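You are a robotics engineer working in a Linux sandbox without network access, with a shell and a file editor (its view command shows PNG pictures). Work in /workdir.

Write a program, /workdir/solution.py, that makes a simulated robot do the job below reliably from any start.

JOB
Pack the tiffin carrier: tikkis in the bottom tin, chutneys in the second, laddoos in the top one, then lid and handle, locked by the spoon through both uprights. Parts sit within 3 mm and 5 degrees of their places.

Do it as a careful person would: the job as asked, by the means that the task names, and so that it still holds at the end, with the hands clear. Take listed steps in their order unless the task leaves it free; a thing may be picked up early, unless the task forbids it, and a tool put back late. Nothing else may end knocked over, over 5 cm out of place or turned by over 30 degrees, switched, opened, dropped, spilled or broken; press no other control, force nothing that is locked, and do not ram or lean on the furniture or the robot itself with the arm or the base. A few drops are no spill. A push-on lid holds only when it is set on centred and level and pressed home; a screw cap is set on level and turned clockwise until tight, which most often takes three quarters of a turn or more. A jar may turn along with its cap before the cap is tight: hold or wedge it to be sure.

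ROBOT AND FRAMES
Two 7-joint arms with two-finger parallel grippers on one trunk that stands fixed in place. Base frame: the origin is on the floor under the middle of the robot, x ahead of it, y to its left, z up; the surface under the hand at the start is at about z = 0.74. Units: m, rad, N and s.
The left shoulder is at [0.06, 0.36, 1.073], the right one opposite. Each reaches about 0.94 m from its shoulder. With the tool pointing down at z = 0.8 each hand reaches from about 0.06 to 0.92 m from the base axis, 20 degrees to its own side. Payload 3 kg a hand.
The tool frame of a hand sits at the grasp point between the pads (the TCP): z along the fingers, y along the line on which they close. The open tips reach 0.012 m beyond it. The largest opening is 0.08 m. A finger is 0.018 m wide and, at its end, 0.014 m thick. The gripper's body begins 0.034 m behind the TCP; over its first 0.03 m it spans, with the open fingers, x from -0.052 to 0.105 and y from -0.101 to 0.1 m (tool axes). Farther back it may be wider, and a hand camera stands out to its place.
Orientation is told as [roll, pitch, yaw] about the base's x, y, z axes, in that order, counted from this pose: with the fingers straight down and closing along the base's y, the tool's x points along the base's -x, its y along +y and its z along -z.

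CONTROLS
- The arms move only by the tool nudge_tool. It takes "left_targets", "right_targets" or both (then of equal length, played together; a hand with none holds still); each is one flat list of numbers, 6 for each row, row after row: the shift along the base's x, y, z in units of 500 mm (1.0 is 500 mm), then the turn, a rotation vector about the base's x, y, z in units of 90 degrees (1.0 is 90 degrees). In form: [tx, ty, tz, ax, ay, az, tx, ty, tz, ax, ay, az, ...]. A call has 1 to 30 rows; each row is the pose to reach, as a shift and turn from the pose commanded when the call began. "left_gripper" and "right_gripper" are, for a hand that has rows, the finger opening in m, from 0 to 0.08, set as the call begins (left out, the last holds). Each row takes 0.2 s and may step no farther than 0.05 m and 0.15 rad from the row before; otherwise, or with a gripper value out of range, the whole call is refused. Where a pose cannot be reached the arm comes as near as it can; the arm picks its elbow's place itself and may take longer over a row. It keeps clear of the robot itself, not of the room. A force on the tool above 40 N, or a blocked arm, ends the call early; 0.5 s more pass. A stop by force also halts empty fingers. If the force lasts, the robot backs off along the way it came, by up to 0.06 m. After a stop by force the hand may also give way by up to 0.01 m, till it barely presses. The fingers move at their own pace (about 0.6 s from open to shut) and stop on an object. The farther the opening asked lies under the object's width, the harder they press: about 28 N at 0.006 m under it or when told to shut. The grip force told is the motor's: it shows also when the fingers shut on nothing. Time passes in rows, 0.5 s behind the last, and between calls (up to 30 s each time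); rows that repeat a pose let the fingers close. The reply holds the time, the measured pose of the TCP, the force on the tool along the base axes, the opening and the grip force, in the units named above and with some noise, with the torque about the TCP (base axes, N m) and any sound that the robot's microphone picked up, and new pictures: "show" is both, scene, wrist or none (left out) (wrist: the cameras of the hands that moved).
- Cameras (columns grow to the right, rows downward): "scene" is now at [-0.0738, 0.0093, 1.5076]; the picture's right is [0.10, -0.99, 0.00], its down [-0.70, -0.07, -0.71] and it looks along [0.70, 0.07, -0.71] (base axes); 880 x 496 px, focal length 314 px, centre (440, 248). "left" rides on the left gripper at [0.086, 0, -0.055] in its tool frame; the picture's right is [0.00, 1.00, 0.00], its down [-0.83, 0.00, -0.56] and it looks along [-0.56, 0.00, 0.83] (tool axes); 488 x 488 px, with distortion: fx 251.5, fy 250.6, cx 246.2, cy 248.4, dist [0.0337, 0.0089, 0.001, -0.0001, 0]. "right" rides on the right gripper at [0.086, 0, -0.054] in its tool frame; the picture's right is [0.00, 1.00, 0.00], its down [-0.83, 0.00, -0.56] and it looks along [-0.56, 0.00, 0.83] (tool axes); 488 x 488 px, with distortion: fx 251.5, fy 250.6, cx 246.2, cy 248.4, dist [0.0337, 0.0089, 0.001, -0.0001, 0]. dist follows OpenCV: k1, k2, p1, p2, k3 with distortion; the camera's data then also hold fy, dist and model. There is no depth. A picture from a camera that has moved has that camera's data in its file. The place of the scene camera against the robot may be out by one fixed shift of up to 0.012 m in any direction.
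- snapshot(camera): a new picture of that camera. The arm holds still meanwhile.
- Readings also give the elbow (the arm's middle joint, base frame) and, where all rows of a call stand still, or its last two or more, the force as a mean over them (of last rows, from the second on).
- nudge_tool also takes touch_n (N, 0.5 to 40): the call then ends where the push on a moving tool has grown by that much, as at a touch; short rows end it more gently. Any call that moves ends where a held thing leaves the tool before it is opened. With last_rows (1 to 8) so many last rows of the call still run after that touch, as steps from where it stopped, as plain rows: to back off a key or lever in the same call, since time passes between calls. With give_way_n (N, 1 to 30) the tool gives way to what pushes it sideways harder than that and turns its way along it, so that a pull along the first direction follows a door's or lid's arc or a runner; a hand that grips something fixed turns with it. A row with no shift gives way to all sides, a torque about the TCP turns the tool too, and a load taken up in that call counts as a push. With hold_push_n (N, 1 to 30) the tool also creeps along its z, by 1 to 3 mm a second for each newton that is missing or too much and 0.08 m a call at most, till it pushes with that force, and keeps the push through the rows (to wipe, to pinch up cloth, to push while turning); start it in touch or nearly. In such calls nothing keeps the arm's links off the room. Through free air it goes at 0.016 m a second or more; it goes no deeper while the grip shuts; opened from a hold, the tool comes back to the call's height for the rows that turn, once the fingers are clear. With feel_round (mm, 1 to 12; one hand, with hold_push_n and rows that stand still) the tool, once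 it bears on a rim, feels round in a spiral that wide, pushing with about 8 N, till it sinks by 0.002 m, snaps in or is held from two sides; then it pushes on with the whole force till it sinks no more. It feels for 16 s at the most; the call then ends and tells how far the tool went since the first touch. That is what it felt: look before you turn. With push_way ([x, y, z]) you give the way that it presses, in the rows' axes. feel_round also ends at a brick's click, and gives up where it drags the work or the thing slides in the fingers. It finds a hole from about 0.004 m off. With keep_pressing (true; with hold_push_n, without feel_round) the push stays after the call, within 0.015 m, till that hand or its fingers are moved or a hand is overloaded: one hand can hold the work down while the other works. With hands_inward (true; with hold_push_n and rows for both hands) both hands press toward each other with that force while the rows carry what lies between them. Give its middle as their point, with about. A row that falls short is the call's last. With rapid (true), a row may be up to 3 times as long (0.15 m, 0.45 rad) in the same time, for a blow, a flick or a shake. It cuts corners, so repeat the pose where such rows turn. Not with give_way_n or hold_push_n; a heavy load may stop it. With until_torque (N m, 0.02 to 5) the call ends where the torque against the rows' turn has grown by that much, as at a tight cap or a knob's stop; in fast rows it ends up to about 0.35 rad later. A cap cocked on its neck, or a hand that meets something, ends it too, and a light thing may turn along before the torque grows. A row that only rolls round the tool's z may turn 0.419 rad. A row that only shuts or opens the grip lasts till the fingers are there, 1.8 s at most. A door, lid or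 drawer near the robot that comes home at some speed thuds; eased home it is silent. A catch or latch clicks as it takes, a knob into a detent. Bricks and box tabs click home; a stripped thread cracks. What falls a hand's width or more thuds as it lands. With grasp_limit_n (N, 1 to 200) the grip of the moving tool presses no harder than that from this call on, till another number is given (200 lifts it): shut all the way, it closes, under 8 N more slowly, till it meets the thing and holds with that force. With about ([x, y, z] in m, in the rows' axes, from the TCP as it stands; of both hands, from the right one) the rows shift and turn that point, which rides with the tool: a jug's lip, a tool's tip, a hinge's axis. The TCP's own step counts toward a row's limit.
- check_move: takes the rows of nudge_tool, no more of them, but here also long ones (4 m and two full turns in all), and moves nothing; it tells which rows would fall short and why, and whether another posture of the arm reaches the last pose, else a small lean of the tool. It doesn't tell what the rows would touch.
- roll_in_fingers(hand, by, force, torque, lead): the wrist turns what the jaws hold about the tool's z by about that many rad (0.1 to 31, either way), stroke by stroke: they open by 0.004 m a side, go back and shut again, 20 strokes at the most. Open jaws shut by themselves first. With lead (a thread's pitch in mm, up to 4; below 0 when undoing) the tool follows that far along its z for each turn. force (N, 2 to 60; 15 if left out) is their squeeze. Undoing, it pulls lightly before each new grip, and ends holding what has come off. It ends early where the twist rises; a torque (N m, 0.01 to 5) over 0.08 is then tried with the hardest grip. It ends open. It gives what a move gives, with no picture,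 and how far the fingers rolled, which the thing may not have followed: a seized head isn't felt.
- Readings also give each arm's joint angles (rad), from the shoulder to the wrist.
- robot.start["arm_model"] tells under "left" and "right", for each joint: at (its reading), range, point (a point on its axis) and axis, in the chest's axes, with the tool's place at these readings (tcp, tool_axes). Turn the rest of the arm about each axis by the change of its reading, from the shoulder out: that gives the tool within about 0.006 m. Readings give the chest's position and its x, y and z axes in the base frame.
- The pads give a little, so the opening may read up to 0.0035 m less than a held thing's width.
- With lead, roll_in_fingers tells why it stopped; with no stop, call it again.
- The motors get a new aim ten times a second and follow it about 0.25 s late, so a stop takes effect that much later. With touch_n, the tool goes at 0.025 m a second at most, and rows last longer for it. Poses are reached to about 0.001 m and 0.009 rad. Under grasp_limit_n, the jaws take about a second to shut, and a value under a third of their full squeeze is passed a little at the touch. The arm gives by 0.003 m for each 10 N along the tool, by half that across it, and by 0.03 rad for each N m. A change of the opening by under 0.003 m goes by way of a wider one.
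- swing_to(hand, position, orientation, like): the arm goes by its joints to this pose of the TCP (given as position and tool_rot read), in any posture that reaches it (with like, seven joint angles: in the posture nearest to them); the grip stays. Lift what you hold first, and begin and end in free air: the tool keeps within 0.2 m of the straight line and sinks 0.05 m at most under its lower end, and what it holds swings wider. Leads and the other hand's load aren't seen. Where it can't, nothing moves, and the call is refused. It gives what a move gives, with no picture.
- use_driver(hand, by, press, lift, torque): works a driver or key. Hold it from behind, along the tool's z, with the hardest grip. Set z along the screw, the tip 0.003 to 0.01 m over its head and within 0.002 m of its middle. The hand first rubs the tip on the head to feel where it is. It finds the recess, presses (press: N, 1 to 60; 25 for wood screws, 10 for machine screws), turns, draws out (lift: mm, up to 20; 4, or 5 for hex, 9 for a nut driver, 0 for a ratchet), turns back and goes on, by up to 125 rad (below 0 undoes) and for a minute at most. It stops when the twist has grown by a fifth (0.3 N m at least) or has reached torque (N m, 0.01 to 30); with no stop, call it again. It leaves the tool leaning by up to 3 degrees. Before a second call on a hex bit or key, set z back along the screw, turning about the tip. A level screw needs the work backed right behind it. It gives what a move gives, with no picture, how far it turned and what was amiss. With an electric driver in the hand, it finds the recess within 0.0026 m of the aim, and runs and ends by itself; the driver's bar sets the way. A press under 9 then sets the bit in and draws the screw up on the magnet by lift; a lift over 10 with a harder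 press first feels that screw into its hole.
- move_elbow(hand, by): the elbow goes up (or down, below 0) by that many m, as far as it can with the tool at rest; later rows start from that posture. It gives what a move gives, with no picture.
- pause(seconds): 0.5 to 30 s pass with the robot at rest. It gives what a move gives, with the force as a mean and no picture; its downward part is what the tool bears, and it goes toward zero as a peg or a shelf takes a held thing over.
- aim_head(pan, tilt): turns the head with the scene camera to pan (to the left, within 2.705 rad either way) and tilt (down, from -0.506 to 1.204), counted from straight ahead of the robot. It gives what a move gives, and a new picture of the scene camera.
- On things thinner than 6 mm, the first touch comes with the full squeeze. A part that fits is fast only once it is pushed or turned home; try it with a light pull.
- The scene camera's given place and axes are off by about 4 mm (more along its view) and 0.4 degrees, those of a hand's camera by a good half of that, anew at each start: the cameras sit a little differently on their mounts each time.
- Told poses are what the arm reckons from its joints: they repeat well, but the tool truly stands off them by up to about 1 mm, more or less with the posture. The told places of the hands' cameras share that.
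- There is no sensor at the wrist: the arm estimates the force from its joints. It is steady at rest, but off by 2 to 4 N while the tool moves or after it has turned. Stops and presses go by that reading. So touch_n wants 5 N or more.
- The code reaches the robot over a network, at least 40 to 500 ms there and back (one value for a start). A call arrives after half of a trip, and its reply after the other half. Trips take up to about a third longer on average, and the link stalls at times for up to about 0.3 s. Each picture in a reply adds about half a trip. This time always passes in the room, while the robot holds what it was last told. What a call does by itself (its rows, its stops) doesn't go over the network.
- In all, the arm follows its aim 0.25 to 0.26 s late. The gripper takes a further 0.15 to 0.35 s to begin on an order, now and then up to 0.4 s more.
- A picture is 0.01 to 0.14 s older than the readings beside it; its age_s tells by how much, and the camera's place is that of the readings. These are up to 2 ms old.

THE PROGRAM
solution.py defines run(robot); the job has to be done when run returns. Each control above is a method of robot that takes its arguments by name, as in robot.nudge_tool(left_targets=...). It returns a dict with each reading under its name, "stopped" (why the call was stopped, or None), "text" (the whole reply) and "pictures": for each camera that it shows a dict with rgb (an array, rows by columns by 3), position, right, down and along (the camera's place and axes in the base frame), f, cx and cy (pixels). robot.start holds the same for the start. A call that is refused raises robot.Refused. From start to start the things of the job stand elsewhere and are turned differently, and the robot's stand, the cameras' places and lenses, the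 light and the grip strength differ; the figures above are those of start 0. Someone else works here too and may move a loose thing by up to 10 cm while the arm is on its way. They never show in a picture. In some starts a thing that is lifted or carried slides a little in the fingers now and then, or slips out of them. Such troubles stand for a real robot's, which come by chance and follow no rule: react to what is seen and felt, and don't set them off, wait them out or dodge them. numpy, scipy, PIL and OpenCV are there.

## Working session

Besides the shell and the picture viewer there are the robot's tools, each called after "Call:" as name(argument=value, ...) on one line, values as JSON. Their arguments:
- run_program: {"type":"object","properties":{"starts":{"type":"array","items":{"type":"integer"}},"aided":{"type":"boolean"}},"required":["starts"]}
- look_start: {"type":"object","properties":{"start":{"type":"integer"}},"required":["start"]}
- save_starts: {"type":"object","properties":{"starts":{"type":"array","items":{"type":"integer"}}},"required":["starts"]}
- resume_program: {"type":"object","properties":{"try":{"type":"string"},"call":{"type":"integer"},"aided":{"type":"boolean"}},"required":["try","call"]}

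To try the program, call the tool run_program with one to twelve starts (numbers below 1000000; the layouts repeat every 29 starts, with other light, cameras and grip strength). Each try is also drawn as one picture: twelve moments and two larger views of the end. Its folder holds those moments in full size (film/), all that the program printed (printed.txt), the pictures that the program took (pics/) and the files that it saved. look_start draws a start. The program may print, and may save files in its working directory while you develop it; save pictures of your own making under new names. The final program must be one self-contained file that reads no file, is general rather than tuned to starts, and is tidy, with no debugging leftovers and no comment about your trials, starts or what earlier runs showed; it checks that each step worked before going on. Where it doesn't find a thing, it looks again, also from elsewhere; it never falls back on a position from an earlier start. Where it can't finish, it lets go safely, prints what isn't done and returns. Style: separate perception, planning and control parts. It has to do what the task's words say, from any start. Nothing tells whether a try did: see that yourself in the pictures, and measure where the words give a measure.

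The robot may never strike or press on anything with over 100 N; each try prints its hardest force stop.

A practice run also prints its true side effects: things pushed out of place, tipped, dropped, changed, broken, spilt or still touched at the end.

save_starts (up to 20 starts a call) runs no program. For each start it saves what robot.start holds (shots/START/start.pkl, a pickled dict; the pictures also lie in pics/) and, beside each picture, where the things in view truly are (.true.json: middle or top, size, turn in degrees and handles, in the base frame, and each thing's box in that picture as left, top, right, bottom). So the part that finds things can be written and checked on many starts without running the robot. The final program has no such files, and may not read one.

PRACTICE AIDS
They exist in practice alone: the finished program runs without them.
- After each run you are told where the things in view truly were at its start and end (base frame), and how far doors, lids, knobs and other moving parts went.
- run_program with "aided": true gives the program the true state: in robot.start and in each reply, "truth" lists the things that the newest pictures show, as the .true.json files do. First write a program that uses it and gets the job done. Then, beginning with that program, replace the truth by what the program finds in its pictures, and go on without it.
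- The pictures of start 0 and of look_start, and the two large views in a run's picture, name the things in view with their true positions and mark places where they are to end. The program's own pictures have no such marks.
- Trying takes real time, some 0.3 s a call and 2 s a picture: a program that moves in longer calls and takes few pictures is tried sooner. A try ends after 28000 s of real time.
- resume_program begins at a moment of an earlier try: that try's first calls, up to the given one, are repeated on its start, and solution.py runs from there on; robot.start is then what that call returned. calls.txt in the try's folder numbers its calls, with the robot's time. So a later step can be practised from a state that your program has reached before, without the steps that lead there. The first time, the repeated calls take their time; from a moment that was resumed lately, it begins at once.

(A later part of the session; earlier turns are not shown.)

```bash
cd /workdir; mkdir -p v; cat > vw.py <<'E'
import sys, cv2, numpy as np
def crop(path, box=None, s=2):
    im=cv2.imread(path)
    if box: im=im[box[1]:box[3],box[0]:box[2]]
    return cv2.resize(im,None,fx=s,fy=s,interpolation=cv2.INTER_CUBIC)
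def grid(ims,n):
    h=max(i.shape[0] for i in ims); w=max(i.shape[1] for i in ims)
    rows=(len(ims)+n-1)//n
    G=np.zeros((rows*h,n*w,3),np.uint8)
    for k,i in enumerate(ims): G[k//n*h:k//n*h+i.shape[0],k%n*w:k%n*w+i.shape[1]]=i
    return G
if __name__=='__main__':
    out=sys.argv[1]; n=int(sys.argv[2]); s=float(sys.argv[3]); ims=[]
    for a in sys.argv[4:]:
        p=a.split(':'); im=crop(p[0],[int(x) for x in p[1].split(',')] if len(p)>1 else None,s)
        cv2.putText(im,p[0].split('/')[-1][:-4],(3,12),0,0.4,(0,255,255),1); ims.append(im)
    cv2.imwrite(out,grid(ims,n))
E
python3 vw.py v/a.png 2 4 shots/1/pics/000_scene.png:390,70,640,310 shots/1/pics/000_right.png:180,140,430,380
cat > solution.py <<'E'
import numpy as np
from scipy.spatial.transform import Rotation as R
DOWN=np.diag([-1.,1,-1])
class Arm:
    def __init__(s,robot,side):
        s.r=robot; s.side=side; s.upd(robot.start)
    def upd(s,rep):
        s.rep=rep
        s.p=np.array(rep[s.side+'_position']); s.R=R.from_euler('xyz',rep[s.side+'_tool_rot'])
    def go(s,p,rot=None,show=None,**kw):
        rot=s.R if rot is None else rot
        d=np.array(p)-s.p; w=(rot*s.R.inv()).as_rotvec()
        n=int(max(1,np.ceil(np.linalg.norm(d)/0.04),np.ceil(np.linalg.norm(w)/0.13)))
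        rows=[]
        for i in range(1,n+1): rows+=list(d*i/n/0.5)+list(w*i/n/(np.pi/2))
        a={s.side+'_targets':[float(x) for x in rows]}
        if show: a['show']=show
        rep=s.r.nudge_tool(**a,**kw); s.upd(rep)
        print(s.side,np.round(p,3),'->',s.p,rep[s.side+'_tool_rot'],rep['stopped'],rep['clock'],rep[s.side+'_joint angles'])
        return rep
def E(yaw=0,pitch=0,roll=0): return R.from_euler('xyz',[roll,pitch,yaw],degrees=True)
def run(robot):
    L=Arm(robot,'left'); Rr=Arm(robot,'right')
    rep=Rr.go([0.72,-0.168,0.90],E(),show='wrist'); print(rep['text']); print(rep.keys()); print(rep.get('truth'))
    Rr.go([0.76,-0.168,0.86],E(),show='wrist')
    rep=Rr.go([0.80,-0.168,0.86],E(0,0),show='wrist'); print(rep.get('truth'))
    Rr.go([0.80,-0.168,0.90],E(0,20),show='wrist')
    Rr.go([0.70,-0.168,0.86],E(0,-25),show='wrist')
    Rr.go([0.78,-0.22,0.86],E(90,0),show='wrist')
    Rr.go([0.78,-0.16,0.86],E(90,0),show='wrist')
    Rr.go([0.78,-0.12,0.86],E(0,0))
    Rr.go([0.78,-0.12,0.86],E(-80,0),show='wrist')
    Rr.go([0.65,-0.12,1.0],E(0,0))
    L.go([0.62,0.173,1.0],E(),show='wrist')
    L.go([0.57,0.173,0.97],E(0,-20),show='wrist')
    L.go([0.52,0.173,0.93],E(0,-35),show='wrist')
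    L.go([0.57,0.173,1.0],E(0,0))
    L.go([0.627,0.22,0.97],E(-90,0),show='wrist')
    L.go([0.627,0.28,0.95],E(-90,-30),show='wrist')
    L.go([0.627,0.28,1.05],E(0,0))
    L.go([0.85,0.1,1.03],E(0,-35),show='wrist')
    L.go([0.90,0.1,1.0],E(0,-40),show='both')
    L.go([0.627,0.28,1.05],E(0,0))
    L.go([0.60,0.357,0.87],E(0,0),show='wrist')
    L.go([0.54,0.357,0.87],E(0,-30),show='wrist')
    L.go([0.6,0.4,0.95],E(0,0))
    L.go([0.80,0.55,0.86],E(0,-10),show='wrist')
E
```

```text
(no output)
```

View /workdir/v/a.png

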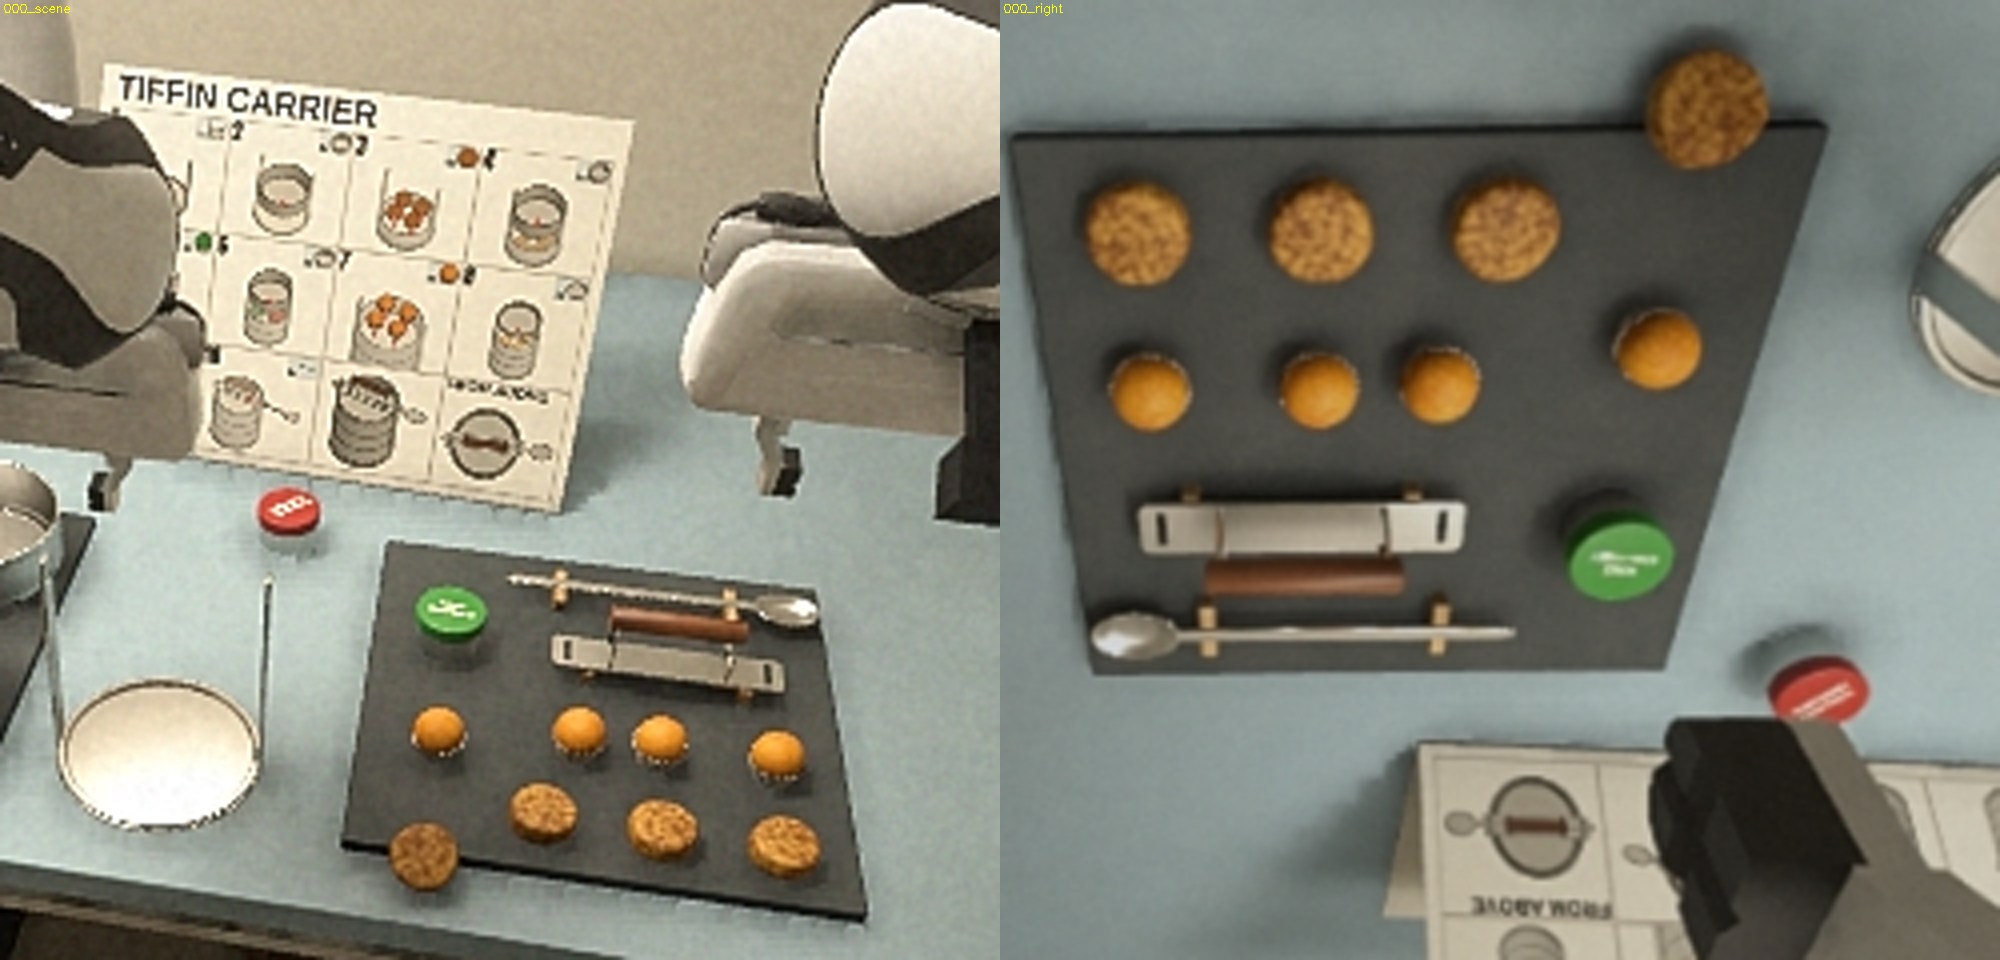

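Call:
run_program(starts=[1], aided=true)

```text
start 1: the program ran to its end; ended at 53 s after 24 calls; force stops 0; side effects: none; picture: runs/004_start1/film.png
truly, at the start (base frame, m): tiffin frame middle [0.627, 0.173, 0.824], turned -86.0 degrees; tiffin tin middle [0.626, 0.357, 0.776], turned -92.0 degrees; tiffin tin middle [0.622, 0.608, 0.774], turned -79.0 degrees; tiffin tin middle [0.791, 0.352, 0.776], turned -92.0 degrees; shallow tiffin lid middle [0.853, 0.55, 0.761], turned -145.0 degrees; fried tikki middle [0.557, -0.014, 0.757], turned 164.0 degrees; laddoo middle [0.657, -0.014, 0.768], turned 97.0 degrees; fried tikki middle [0.604, -0.087, 0.76], turned -39.0 degrees; laddoo middle [0.675, -0.108, 0.768], turned 166.0 degrees; fried tikki middle [0.604, -0.163, 0.76], turned 11.0 degrees; laddoo middle [0.677, -0.162, 0.768], turned -89.0 degrees; fried tikki middle [0.605, -0.239, 0.76], turned 61.0 degrees; laddoo middle [0.678, -0.238, 0.768], turned -89.0 degrees; mint chutney middle [0.768, -0.013, 0.768], turned -96.0 degrees; tamarind chutney middle [0.879, 0.122, 0.756], turned 137.0 degrees; carrying handle middle [0.759, -0.168, 0.787], turned -89.0 degrees
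truly, at the end (base frame, m): tiffin frame middle [0.627, 0.173, 0.824], turned -86.0 degrees; tiffin tin middle [0.626, 0.357, 0.776], turned -92.0 degrees; tiffin tin middle [0.622, 0.608, 0.774], turned -79.0 degrees; tiffin tin middle [0.791, 0.352, 0.776], turned -92.0 degrees; shallow tiffin lid middle [0.853, 0.55, 0.761], turned -145.0 degrees; fried tikki middle [0.557, -0.014, 0.757], turned 164.0 degrees; laddoo middle [0.657, -0.014, 0.768], turned 97.0 degrees; fried tikki middle [0.604, -0.087, 0.76], turned -39.0 degrees; laddoo middle [0.675, -0.108, 0.768], turned 166.0 degrees; fried tikki middle [0.604, -0.163, 0.76], turned 11.0 degrees; laddoo middle [0.677, -0.162, 0.768], turned -89.0 degrees; fried tikki middle [0.605, -0.239, 0.76], turned 61.0 degrees; laddoo middle [0.678, -0.238, 0.768], turned -89.0 degrees; mint chutney middle [0.768, -0.013, 0.768], turned -96.0 degrees; tamarind chutney middle [0.879, 0.122, 0.756], turned 137.0 degrees; carrying handle middle [0.759, -0.168, 0.787], turned -89.0 degrees
2, 0.0, 1.566] None 12.0 [-0.117, 0.873, 0.421, 1.375, -0.389, 0.976, -1.176]
right [ 0.78 -0.16  0.86] -> [ 0.7802 -0.1608  0.859 ] [0.0, 0.002, 1.569] None 13.2 [-0.019, 0.923, 0.419, 1.281, -0.393, 1.018, -1.112]
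right [ 0.78 -0.12  0.86] -> [ 0.7799 -0.1184  0.8611] [0.004, -0.002, -0.002] None 16.6 [0.225, 0.923, 0.147, 1.206, -0.134, 1.019, 0.386]
right [ 0.78 -0.12  0.86] -> [ 0.7799 -0.1209  0.8596] [-0.002, 0.004, -1.391] None 19.6 [0.365, 0.92, -0.066, 1.206, 0.068, 1.019, 1.679]
right [ 0.65 -0.12  1.  ] -> [ 0.6504 -0.1196  1.0002] [-0.003, -0.005, -0.005] None 22.8 [0.229, 0.337, 0.175, 1.808, -0.073, 1.0, 0.438]
left [0.62  0.173 1.   ] -> [0.6198 0.1729 1.0002] [0.003, 0.002, 0.0] None 23.9 [0.201, 0.202, 0.129, 1.998, -0.035, 0.946, 0.347]
left [0.57  0.173 0.97 ] -> [0.5698 0.1729 0.9695] [0.0, -0.353, -0.002] None 25.4 [0.239, 0.026, 0.106, 2.438, -0.342, 0.363, 0.646]
left [0.52  0.173 0.93 ] -> [0.5202 0.1727 0.9301] [0.0, -0.607, 0.0] None 27.0 [0.239, 0.031, 0.037, 2.524, -1.588, 0.157, 1.817]
left [0.57  0.173 1.   ] -> [0.5697 0.1736 0.9996] [0.0, 0.0, 0.0] None 29.0 [0.281, 0.068, 0.072, 2.18, -0.005, 0.894, 0.354]
left [0.627 0.22  0.97 ] -> [0.6276 0.2205 0.9707] [-0.004, 0.002, -1.572] None 32.3 [0.117, 0.225, 0.129, 2.049, -0.04, 0.873, -1.304]
left [0.627 0.28  0.95 ] -> [0.6269 0.2798 0.9497] [0.005, -0.529, -1.569] None 34.4 [-0.166, 0.246, 0.194, 2.117, 0.646, 0.876, -1.99]
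left [0.627 0.28  1.05 ] -> [0.6261 0.2795 1.0499] [-0.002, 0.0, 0.002] None 37.8 [0.059, 0.093, 0.084, 2.009, -0.007, 1.042, 0.148]
left [0.85 0.1  1.03] -> [0.851  0.1014 1.0306] [0.0, -0.613, 0.002] None 40.9 [0.339, 0.707, -0.012, 1.339, -0.358, 0.539, 0.588]
left [0.9 0.1 1. ] -> [0.9    0.0988 1.    ] [-0.002, -0.689, -0.007] None 42.9 [0.333, 0.923, -0.033, 1.079, -0.361, 0.504, 0.576]
left [0.627 0.28  1.05 ] -> [0.6267 0.2795 1.0503] [0.005, -0.01, 0.002] None 45.7 [0.038, 0.087, 0.106, 2.016, -0.017, 1.028, 0.155]
left [0.6   0.357 0.87 ] -> [0.5998 0.3574 0.8698] [-0.004, 0.002, 0.0] None 47.4 [-0.042, 0.297, 0.045, 2.258, -0.017, 0.588, 0.016]
left [0.54  0.357 0.87 ] -> [0.5406 0.3571 0.8702] [-0.001, -0.518, 0.0] None 49.3 [0.087, 0.202, -0.096, 2.738, -0.066, -0.318, 0.068]
left [0.6  0.4  0.95] -> [0.5996 0.3998 0.9493] [0.007, -0.006, -0.002] None 51.1 [-0.293, 0.141, 0.223, 2.234, -0.054, 0.766, -0.037]
left [0.8  0.55 0.86] -> [0.8001 0.5497 0.8607] [-0.009, -0.169, 0.005] None 53.2 [-0.349, 0.846, 0.117, 1.393, -0.049, 0.747, -0.239]
```

```bash
cd /workdir; ls runs/004_start1 runs/004_start1/pics runs/004_start1/film; head -c 9000 runs/004_start1/printed.txt; P=runs/004_start1/pics; python3 vw.py v/a.png 4 1 $P/*right.png;  python3 vw.py v/b.png 4 1 $P/*left.png
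```

```text
runs/004_start1:
calls.txt
film
film.png
pics
printed.txt
solution.py

runs/004_start1/film:
00_0s.png
01_6s.png
02_12s.png
03_12s.png
04_20s.png
05_25s.png
06_32s.png
07_38s.png
08_43s.png
09_43s.png
10_49s.png
11_53s.png

runs/004_start1/pics:
000_left.json
000_left.png
000_right.json
000_right.png
000_scene.json
000_scene.png
001_right.json
001_right.png
002_right.json
002_right.png
003_right.json
003_right.png
004_right.json
004_right.png
006_right.json
006_right.png
007_right.json
007_right.png
009_right.json
009_right.png
011_right.json
011_right.png
014_left.json
014_left.png
015_left.json
015_left.png
017_left.json
017_left.png
019_left.json
019_left.png
021_left.json
021_left.png
024_left.json
024_left.png
025_left.json
025_left.png
025_scene.json
025_scene.png
027_left.json
027_left.png
028_left.json
028_left.png
031_left.json
031_left.png
right [ 0.72  -0.168  0.9  ] -> [ 0.7198 -0.1681  0.9008] [0.0, 0.002, 0.0] None 2.1 [0.232, 0.613, 0.059, 1.637, -0.044, 0.895, 0.309]
clock: 2.1
left_position: [0.5862, 0.2394, 0.9945]
left_tool_rot: [0.0, 0.0, 0.0]
left_force: [0.2, -0.5, -0.1]
left_wrist_torque: [0.04, 0.1, -0.13]
left_width: 0.0799
left_finger_force: 0.0
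left_joint angles: [0.14, 0.068, 0.087, 2.196, -0.009, 0.88, 0.23]
left_elbow: [0.1611, 0.3391, 1.3831]
right_position: [0.7198, -0.1681, 0.9008]
right_tool_rot: [0.0, 0.002, 0.0]
right_force: [-0.4, -1.9, 0.1]
right_wrist_torque: [0.09, -0.03, -0.04]
right_width: 0.0799
right_finger_force: 0.0
right_joint angles: [0.232, 0.613, 0.059, 1.637, -0.044, 0.895, 0.309]
right_elbow: [0.3011, -0.298, 1.2841]
right joints allow a turn about the tool's z of: [2.269, -4.363]
chest position: [-0.0004, 0.0001, 1.0731]
chest axes: [[1.0, 0.0, 0.0004], [0.0, 1.0, 0.0], [-0.0004, 0.0, 1.0]]
head pan, tilt: [0.187, 0.789]
dict_keys(['stopped', 'text', 'clock', 'left_position', 'left_tool_rot', 'left_force', 'left_wrist_torque', 'left_width', 'left_finger_force', 'left_joint angles', 'left_elbow', 'right_position', 'right_tool_rot', 'right_force', 'right_wrist_torque', 'right_width', 'right_finger_force', 'right_joint angles', 'right_elbow', "right joints allow a turn about the tool's z of", 'chest position', 'chest axes', 'head pan, tilt', 'truth', 'pictures'])
[{'name': 'tiffin frame', 'centre': [0.627, 0.173, 0.824], 'size': [0.142, 0.142, 0.168], 'yaw': -86.0, 'tilt': 0, 'foot_top_z': [0.74, 0.908]}, {'name': 'tiffin tin', 'centre': [0.626, 0.357, 0.776], 'size': [0.132, 0.132, 0.048], 'yaw': -92.0, 'tilt': 0, 'foot_top_z': [0.752, 0.8]}, {'name': 'tiffin tin', 'centre': [0.622, 0.608, 0.774], 'size': [0.132, 0.132, 0.048], 'yaw': -79.0, 'tilt': 10, 'foot_top_z': [0.737, 0.812]}, {'name': 'tiffin tin', 'centre': [0.791, 0.352, 0.776], 'size': [0.132, 0.132, 0.048], 'yaw': -92.0, 'tilt': 0, 'foot_top_z': [0.752, 0.8]}, {'name': 'shallow tiffin lid', 'centre': [0.853, 0.55, 0.761], 'size': [0.132, 0.132, 0.018], 'yaw': -145.0, 'tilt': 0, 'foot_top_z': [0.752, 0.77]}, {'name': 'fried tikki',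 'centre': [0.557, -0.014, 0.757], 'size': [0.043, 0.042, 0.017], 'yaw': 164.0, 'tilt': 31, 'foot_top_z': [0.736, 0.778]}, {'name': 'laddoo', 'centre': [0.657, -0.014, 0.768], 'size': [0.036, 0.036, 0.033], 'yaw': 97.0, 'tilt': 0, 'foot_top_z': [0.752, 0.785]}, {'name': 'fried tikki', 'centre': [0.604, -0.087, 0.76], 'size': [0.043, 0.042, 0.017], 'yaw': -39.0, 'tilt': 0, 'foot_top_z': [0.752, 0.769]}, {'name': 'laddoo', 'centre': [0.675, -0.108, 0.768], 'size': [0.036, 0.036, 0.033], 'yaw': 166.0, 'tilt': 0, 'foot_top_z': [0.752, 0.785]}, {'name': 'fried tikki', 'centre': [0.604, -0.163, 0.76], 'size': [0.043, 0.042, 0.017], 'yaw': 11.0, 'tilt': 0, 'foot_top_z': [0.752, 0.769]}, {'name': 'laddoo', 'centre': [0.677, -0.162, 0.768], 'size': [0.036, 0.036, 0.033], 'yaw': -89.0, 'tilt': 0, 'foot_top_z': [0.752, 0.785]}, {'name': 'fried tikki', 'centre': [0.605, -0.239, 0.76], 'size': [0.043, 0.042, 0.017], 'yaw': 61.0, 'tilt': 0, 'foot_top_z': [0.752, 0.769]}, {'name': 'laddoo', 'centre': [0.678, -0.238, 0.768], 'size': [0.036, 0.036, 0.033], 'yaw': -89.0, 'tilt': 0, 'foot_top_z': [0.752, 0.785]}, {'name': 'mint chutney', 'centre': [0.768, -0.013, 0.768], 'size': [0.05, 0.05, 0.032], 'yaw': -96.0, 'tilt': 0, 'foot_top_z': [0.752, 0.784]}, {'name': 'tamarind chutney', 'centre': [0.879, 0.122, 0.756], 'size': [0.05, 0.05, 0.032], 'yaw': 137.0, 'tilt': 0, 'foot_top_z': [0.74, 0.772]}, {'name': 'carrying handle', 'centre': [0.759, -0.168, 0.787], 'size': [0.16, 0.03, 0.047], 'yaw': -89.0, 'tilt': 0, 'foot_top_z': [0.764, 0.81]}]
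right [ 0.76  -0.168  0.86 ] -> [ 0.7604 -0.168   0.86  ] [0.0, 0.0, 0.0] None 3.3 [0.227, 0.798, 0.052, 1.428, -0.047, 0.918, 0.293]
right [ 0.8   -0.168  0.86 ] -> [ 0.8001 -0.1681  0.8598] [0.0, 0.002, 0.0] None 4.3 [0.222, 0.948, 0.049, 1.157, -0.045, 1.04, 0.274]
[{'name': 'tiffin frame', 'centre': [0.627, 0.173, 0.824], 'size': [0.142, 0.142, 0.168], 'yaw': -86.0, 'tilt': 0, 'foot_top_z': [0.74, 0.908]}, {'name': 'tiffin tin', 'centre': [0.626, 0.357, 0.776], 'size': [0.132, 0.132, 0.048], 'yaw': -92.0, 'tilt': 0, 'foot_top_z': [0.752, 0.8]}, {'name': 'tiffin tin', 'centre': [0.622, 0.608, 0.774], 'size': [0.132, 0.132, 0.048], 'yaw': -79.0, 'tilt': 10, 'foot_top_z': [0.737, 0.812]}, {'name': 'tiffin tin', 'centre': [0.791, 0.352, 0.776], 'size': [0.132, 0.132, 0.048], 'yaw': -92.0, 'tilt': 0, 'foot_top_z': [0.752, 0.8]}, {'name': 'shallow tiffin lid', 'centre': [0.853, 0.55, 0.761], 'size': [0.132, 0.132, 0.018], 'yaw': -145.0, 'tilt': 0, 'foot_top_z': [0.752, 0.77]}, {'name': 'fried tikki', 'centre': [0.557, -0.014, 0.757], 'size': [0.043, 0.042, 0.017], 'yaw': 164.0, 'tilt': 31, 'foot_top_z': [0.736, 0.778]}, {'name': 'laddoo', 'centre': [0.657, -0.014, 0.768], 'size': [0.036, 0.036, 0.033], 'yaw': 97.0, 'tilt': 0, 'foot_top_z': [0.752, 0.785]}, {'name': 'fried tikki', 'centre': [0.604, -0.087, 0.76], 'size': [0.043, 0.042, 0.017], 'yaw': -39.0, 'tilt': 0, 'foot_top_z': [0.752, 0.769]}, {'name': 'laddoo', 'centre': [0.675, -0.108, 0.768], 'size': [0.036, 0.036, 0.033], 'yaw': 166.0, 'tilt': 0, 'foot_top_z': [0.752, 0.785]}, {'name': 'fried tikki', 'centre': [0.604, -0.163, 0.76], 'size': [0.043, 0.042, 0.017], 'yaw': 11.0, 'tilt': 0, 'foot_top_z': [0.752, 0.769]}, {'name': 'laddoo', 'centre': [0.677, -0.162, 0.768], 'size': [0.036, 0.036, 0.033], 'yaw': -89.0, 'tilt':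 0, 'foot_top_z': [0.752, 0.785]}, {'name': 'fried tikki', 'centre': [0.605, -0.239, 0.76], 'size': [0.043, 0.042, 0.017], 'yaw': 61.0, 'tilt': 0, 'foot_top_z': [0.752, 0.769]}, {'name': 'laddoo', 'centre': [0.678, -0.238, 0.768], 'size': [0.036, 0.036, 0.033], 'yaw': -89.0, 'tilt': 0, 'foot_top_z': [0.752, 0.785]}, {'name': 'mint chutney', 'centre': [0.768, -0.013, 0.768], 'size': [0.05, 0.05, 0.032], 'yaw': -96.0, 'tilt': 0, 'foot_top_z': [0.752, 0.784]}, {'name': 'tamarind chutney', 'centre': [0.879, 0.122, 0.756], 'size': [0.05, 0.05, 0.032], 'yaw': 137.0, 'tilt': 0, 'foot_top_z': [0.74, 0.772]}, {'name': 'carrying handle', 'centre': [0.759, -0.168, 0.787], 'size': [0.16, 0.03, 0.047], 'yaw': -89.0, 'tilt': 0, 'foot_top_z': [0.764, 0.81]}]
right [ 0.8   -0.168  0.9  ] -> [ 0.799  -0.1685  0.8835] [-0.004, 0.203, 0.0] None 6.1 [0.22, 1.208, 0.066, 0.586, -0.016, 1.545, 0.251]
right [ 0.7   -0.168  0.86 ] -> [ 0.7    -0.1675  0.8604] [0.003, -0.434, 0.005] None 8.4 [0.443, 0.553, -0.171, 2.042, -0.265, 0.143, 0.567]
right [ 0.78 -0.22  0.86] -> [ 0.7799 -0.2199  0.8598] [-0.002, 0.0, 1.566] None 12.0 [-0.117, 0.873, 0.421, 1.375, -0.389, 0.976, -1.176]
right [ 0.78 -0.16  0.86] -> [ 0.7802 -0.1608  0.859 ] [0.0, 0.002, 1.569] None 13.2 [-0.019, 0.923, 0.419, 1.281, -0.393, 1.018, -1.112]
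right [ 0.78 -0.12  0.86] -> [ 0.7799 -0.1184  0.8611] [0.004, -0.002, -0.002] None 16.6 [0.225, 0.923, 0.147, 1.206, -0.134, 1.019, 0.386]
right [ 0.78 -0.12  0.86] -> [ 0.7799 -0.1209  0.8596] [-0.002, 0.004, -1.391] None 19.6 [0.365, 0.92, -0.066, 1.206, 0.068, 1.019, 1.679]
right [ 0.65 -0.12  1.  ] -> [ 0.6504 -0.1196  1.0002] [-0.003, -0.005, -0.005] None 22.8 [0.229, 0.337, 0.175, 1.808, -0.073, 1.0, 0.438]
left [0.62  0.173 1.   ] -> [0.6198 0.1729 1.0002] [0.003, 0.002, 0.0] None 23.9 [0.201, 0.202, 0.129, 1.998, -0.035, 0.946, 0.347]
left [0.57  0.173 0.97 ] -> [0.5698 0.1729 0.9695] [0.0, -0.353, -0.002] None 25.4 [0.239, 0.026, 0.106, 2.438, -0.342, 0.363, 0.646]
left [0.52  0.173 0.93 ] -> [0.5202 0.1727 0.9301] [0.0, -0.607, 0.0] None 27.0 [0.239, 0.031, 0.037, 2.524, -1.588, 0.157, 1.817]
left [0.57  0.173 1.   ] -> [0.5697 0.1736 0.9996] [0.0, 0.0, 0.0] None 29.0 [0.281, 0.068, 0.072, 2.18, -0.005, 0.894, 0.354]
left [0.627 0.22  0.97 ] -> [0.6276 0.2205 0.9707] [-0.004, 0.002, -1.572] None 32.3 [0.117, 0.225, 0.129, 2.049, -0.04, 0.873, -1.304]
left [0.627 0.28  0.95 ] -> [0.6269 0.2798 0.9497] [0.005, -0.529, -1.569] None 34.4 [-0.166, 0.246, 0.194, 2.117, 0.646, 0.876, -1.99]
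left [0.627 0.28  1.05 ] -> [0.6261 0.2795 1.0499] [-0.002, 0.0, 0.002] None 37.8 [0.059, 0.093, 0.084, 2.009, -0.007, 1.042, 0.148]
left [0.85 0.1  1.03] -> [0.851  0.1014 1.0306] [0.0, -0.613, 0.002] None 40.9 [0.339, 0.707, -0.012, 1.339, -0.358, 0.539, 0.588]
left [0.9 0.1 1. ] -> [0.9    0.0988 1.    ] [-0.002, -0.689, -0.007] None 42.9 [0.333, 0.923, -0.033, 1.079, -0.361, 0.504, 0.576]
left [0.627 0.28  1.05 ] -> [0.6267 0.2795 1.0503] [0.005, -0.01, 0.002] None 45.7 [0.038, 0.087, 0.106, 2.016, -0.017, 1.028, 0.155]
left [0.6   0.357 0.87 ] -> [0.5998 0.3574 0.8698] [-0.004, 0.002, 0.0] None 47.4 [-0.042, 0.297, 0.045, 2.258, -0.017, 0.588, 0.016]
left [0.54  0.357 0.87 ] -> [0.5406 0.3571 0.8702] [-0.001, -0.518, 0.0] None 49.3 [0.087, 0.202, -0.096, 2.738, -0.066, -0.318, 0.068]
left [0.6  0.4  0.95] -> [0.5996 0.3998 0.9493] [0.007, -0.006, -0.002] None 51.1 [-0.293, 0.141, 0.223, 2.234, -0.054, 0.766, -0.037]
left [0.8  0.55 0.86] -> [0.8001 0.5497 0.8607] [-0
```

View /workdir/v/a.png

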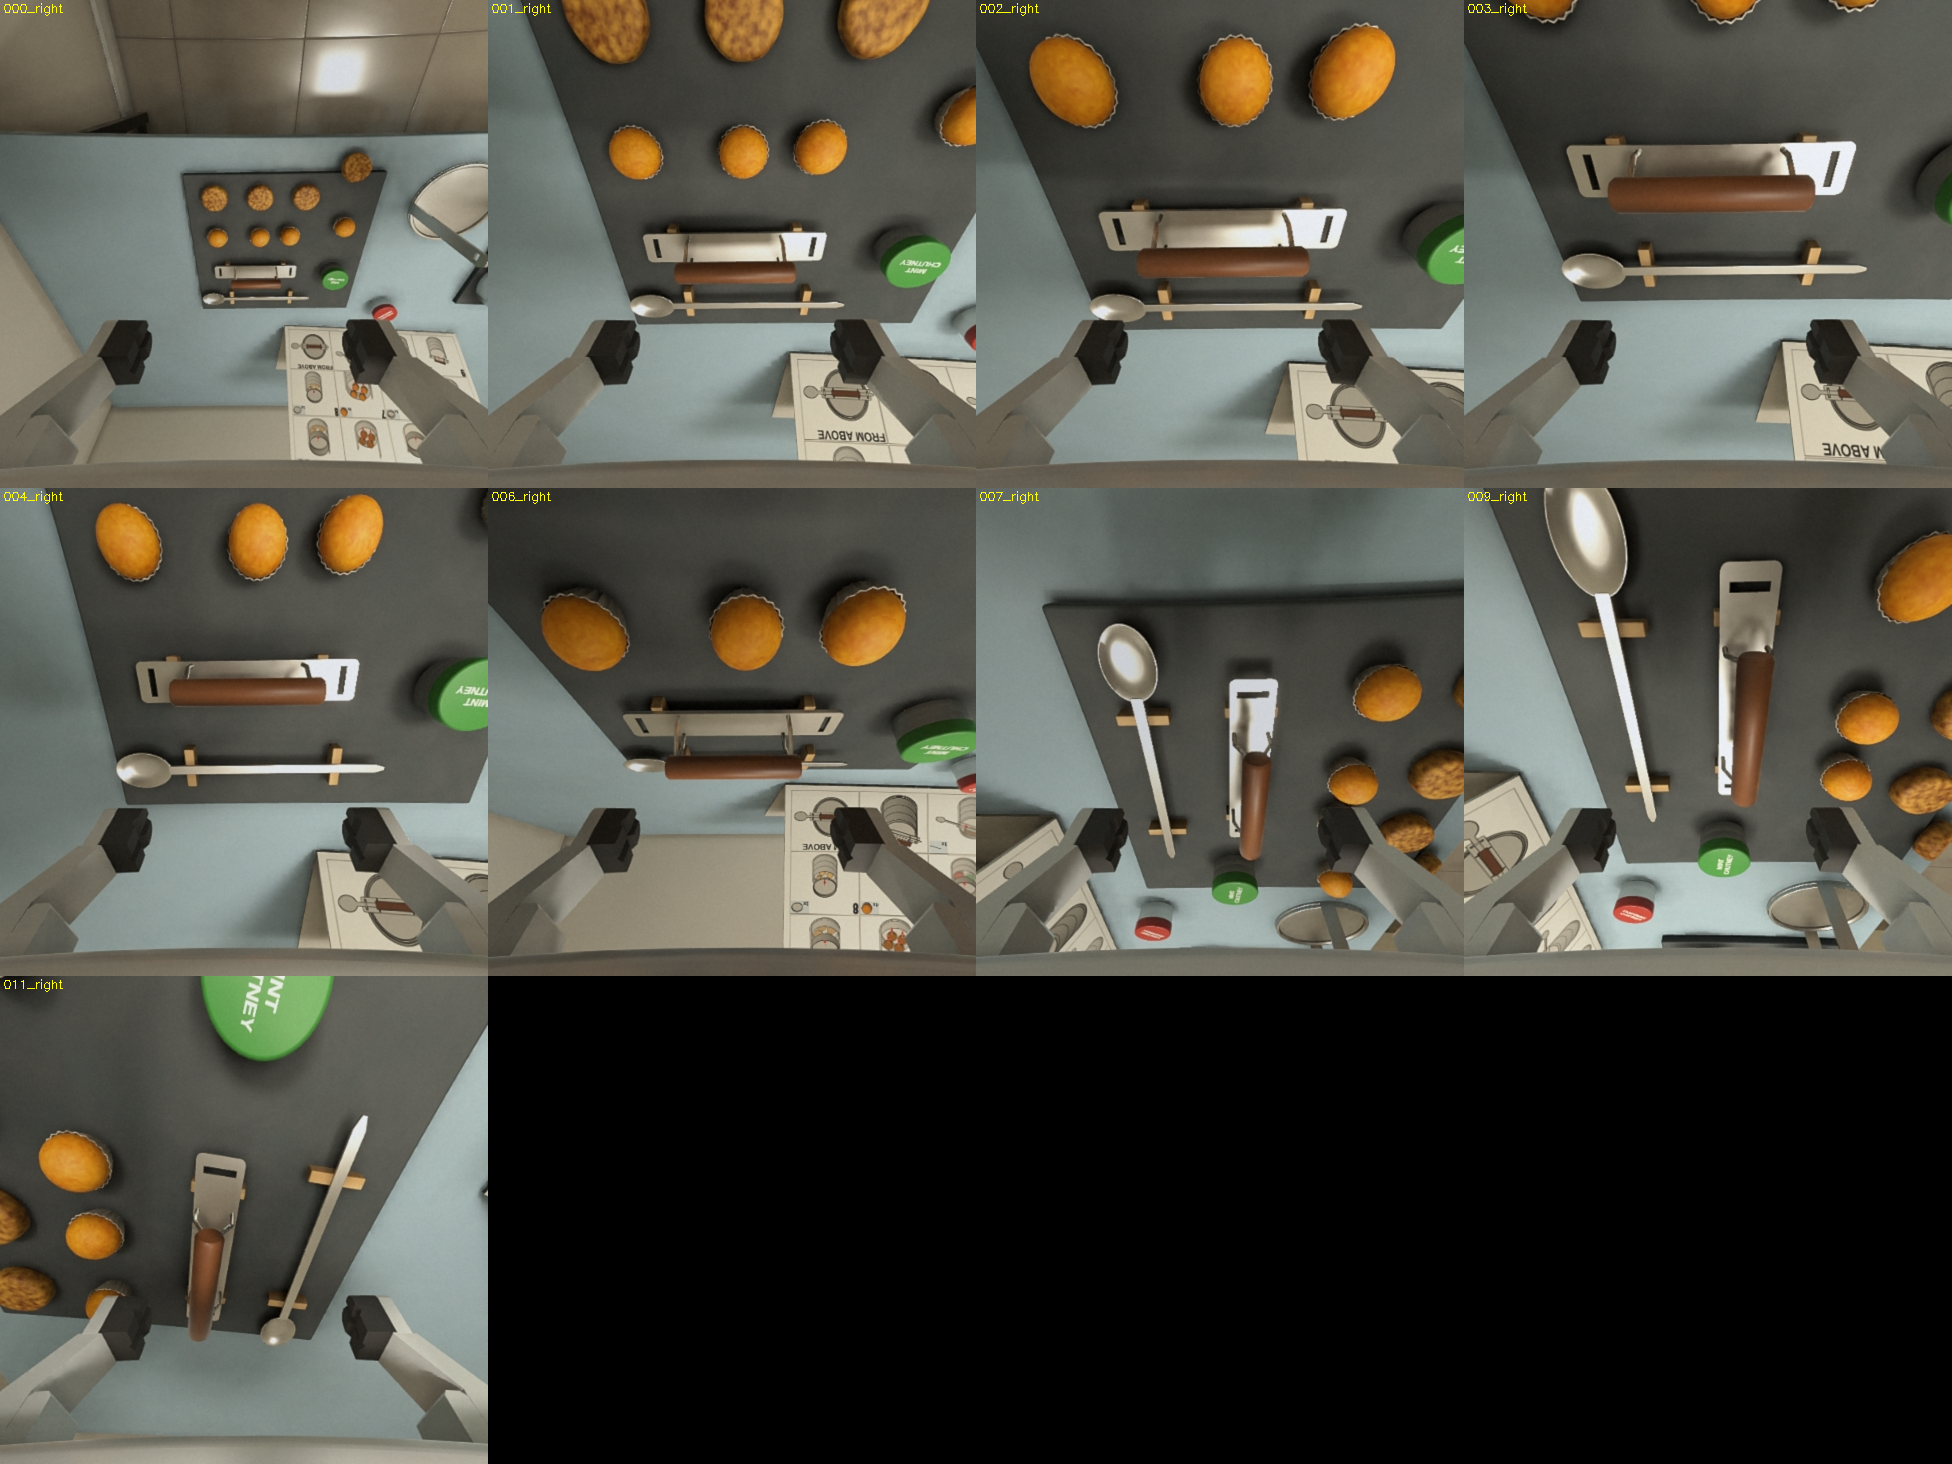

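View /workdir/v/b.png

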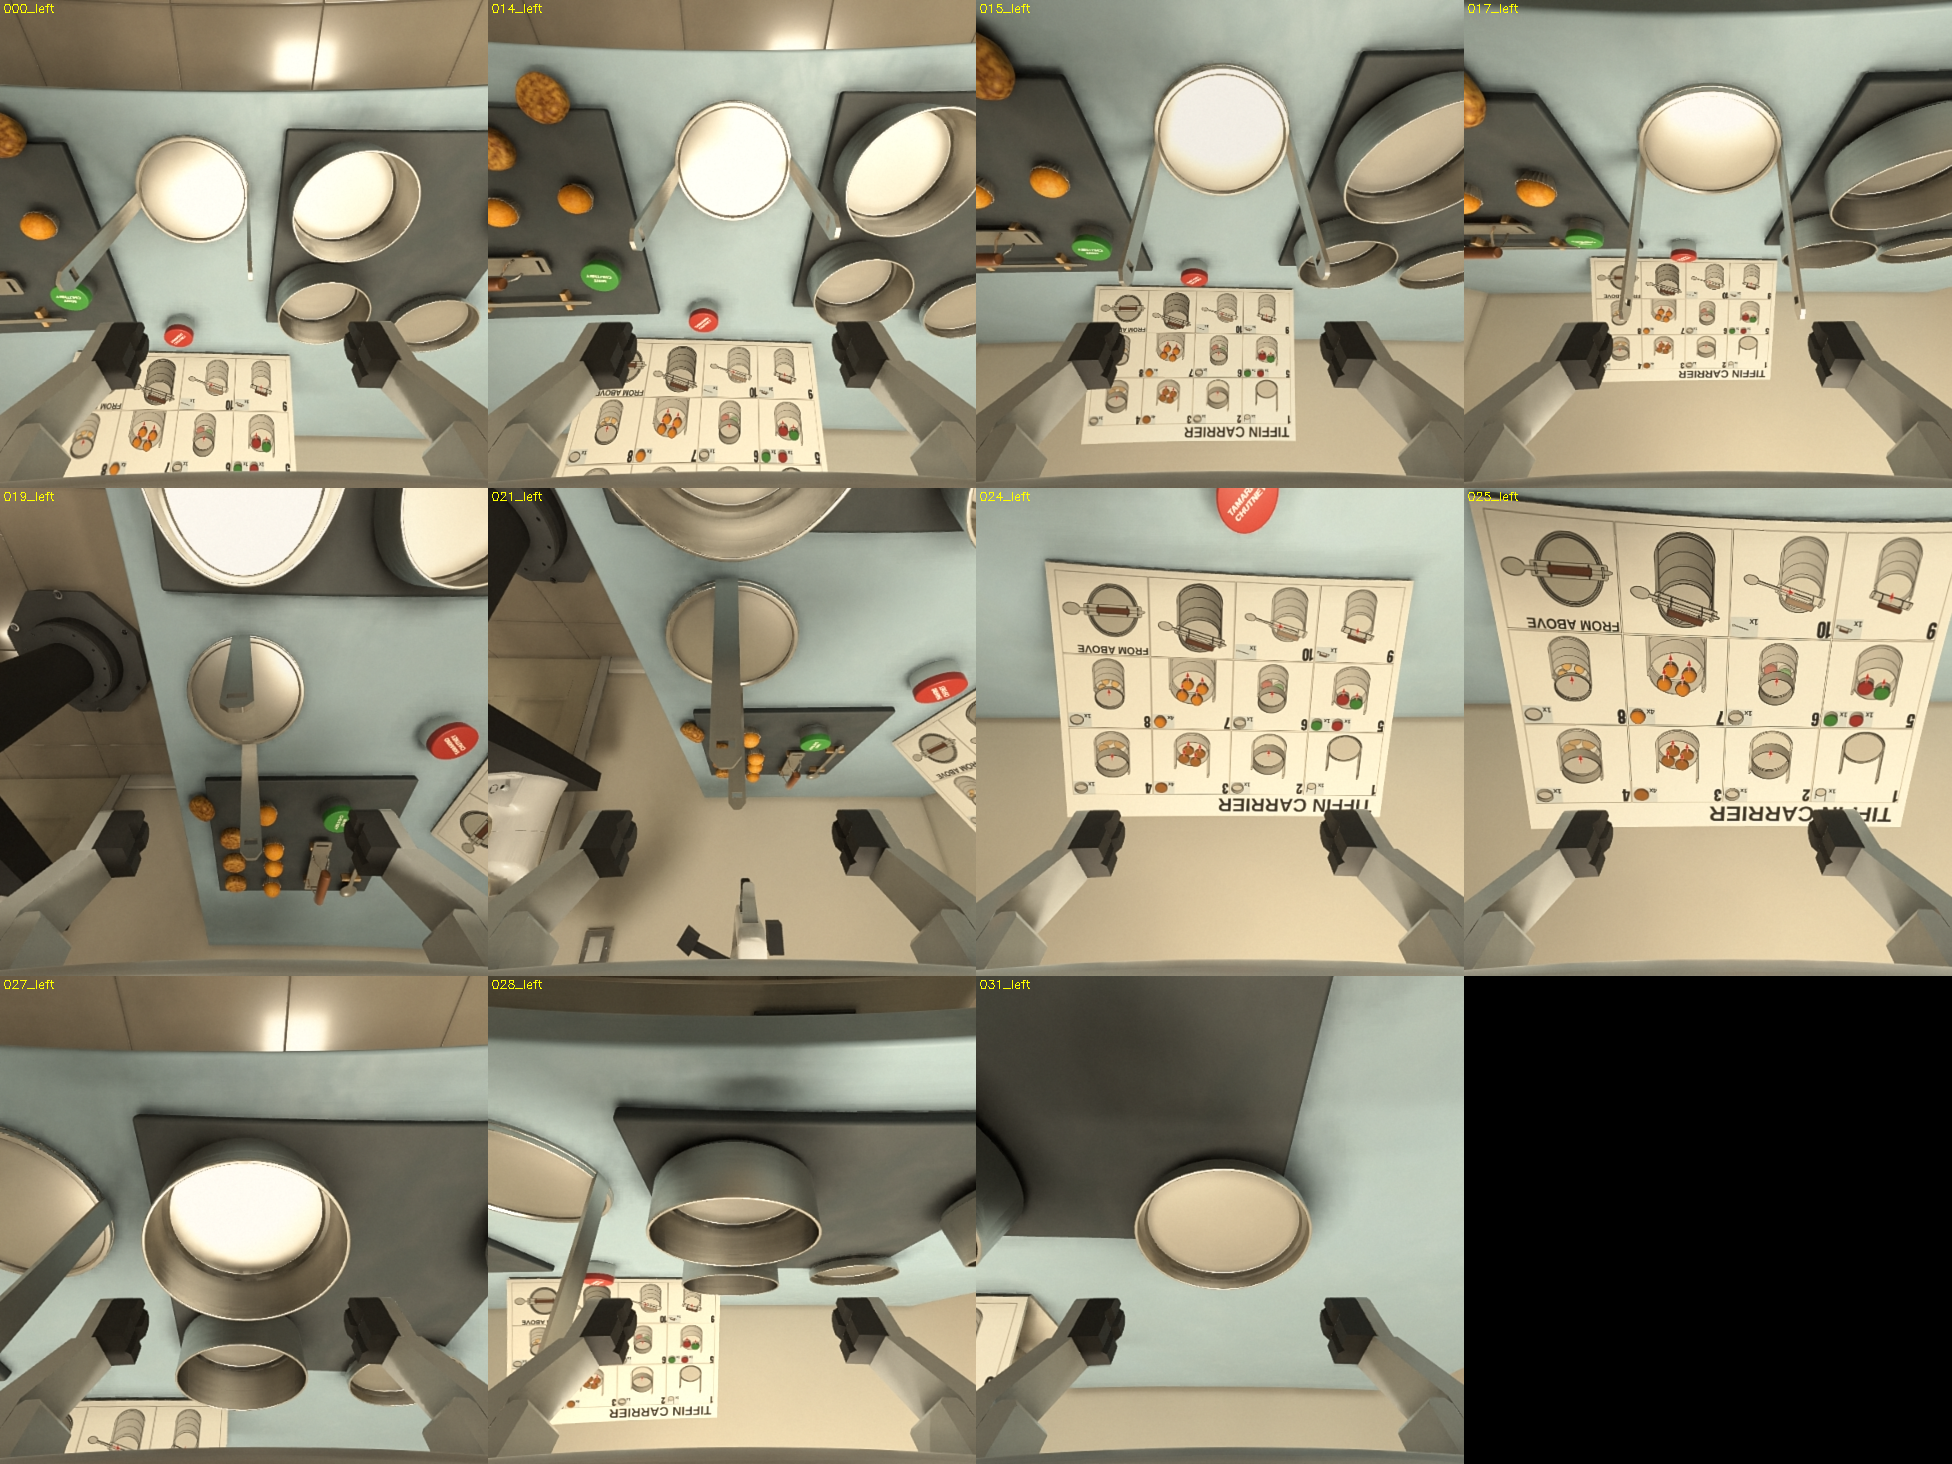

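View /workdir/runs/004_start1/film.png

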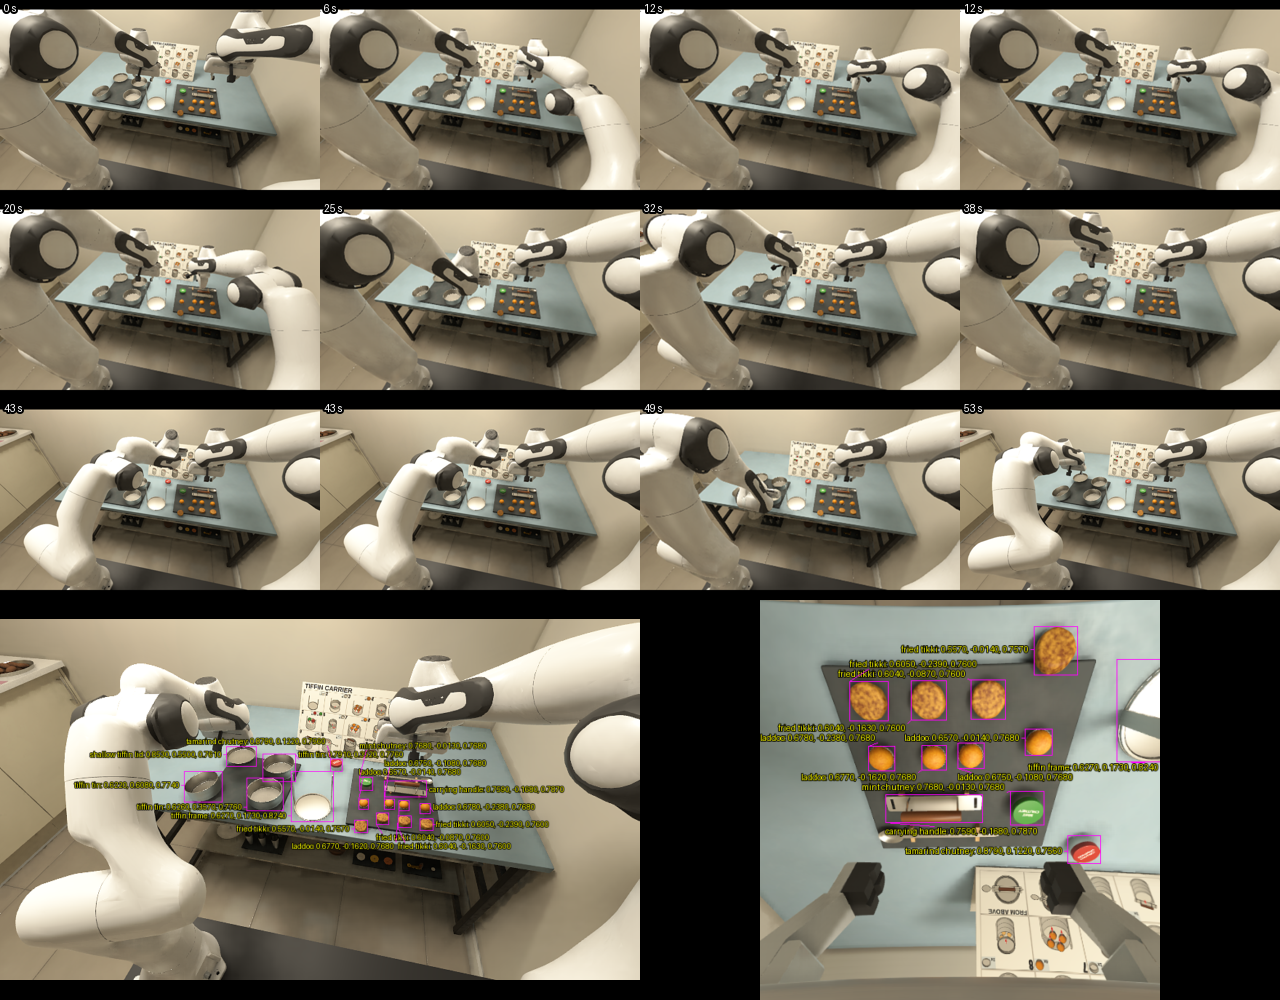

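```bash
cd /workdir; P=runs/004_start1/pics; python3 -c "
from vw import *
a=crop('$P/025_left.png',(0,0,488,350),3.2)[::-1,::-1]
cv2.imwrite('v/a.png',a)
"; python3 vw.py v/b.png 3 5 $P/019_left.png:180,130,320,390 $P/021_left.png:170,80,320,340 $P/017_left.png:270,80,380,340
```

```text
(no output)
```

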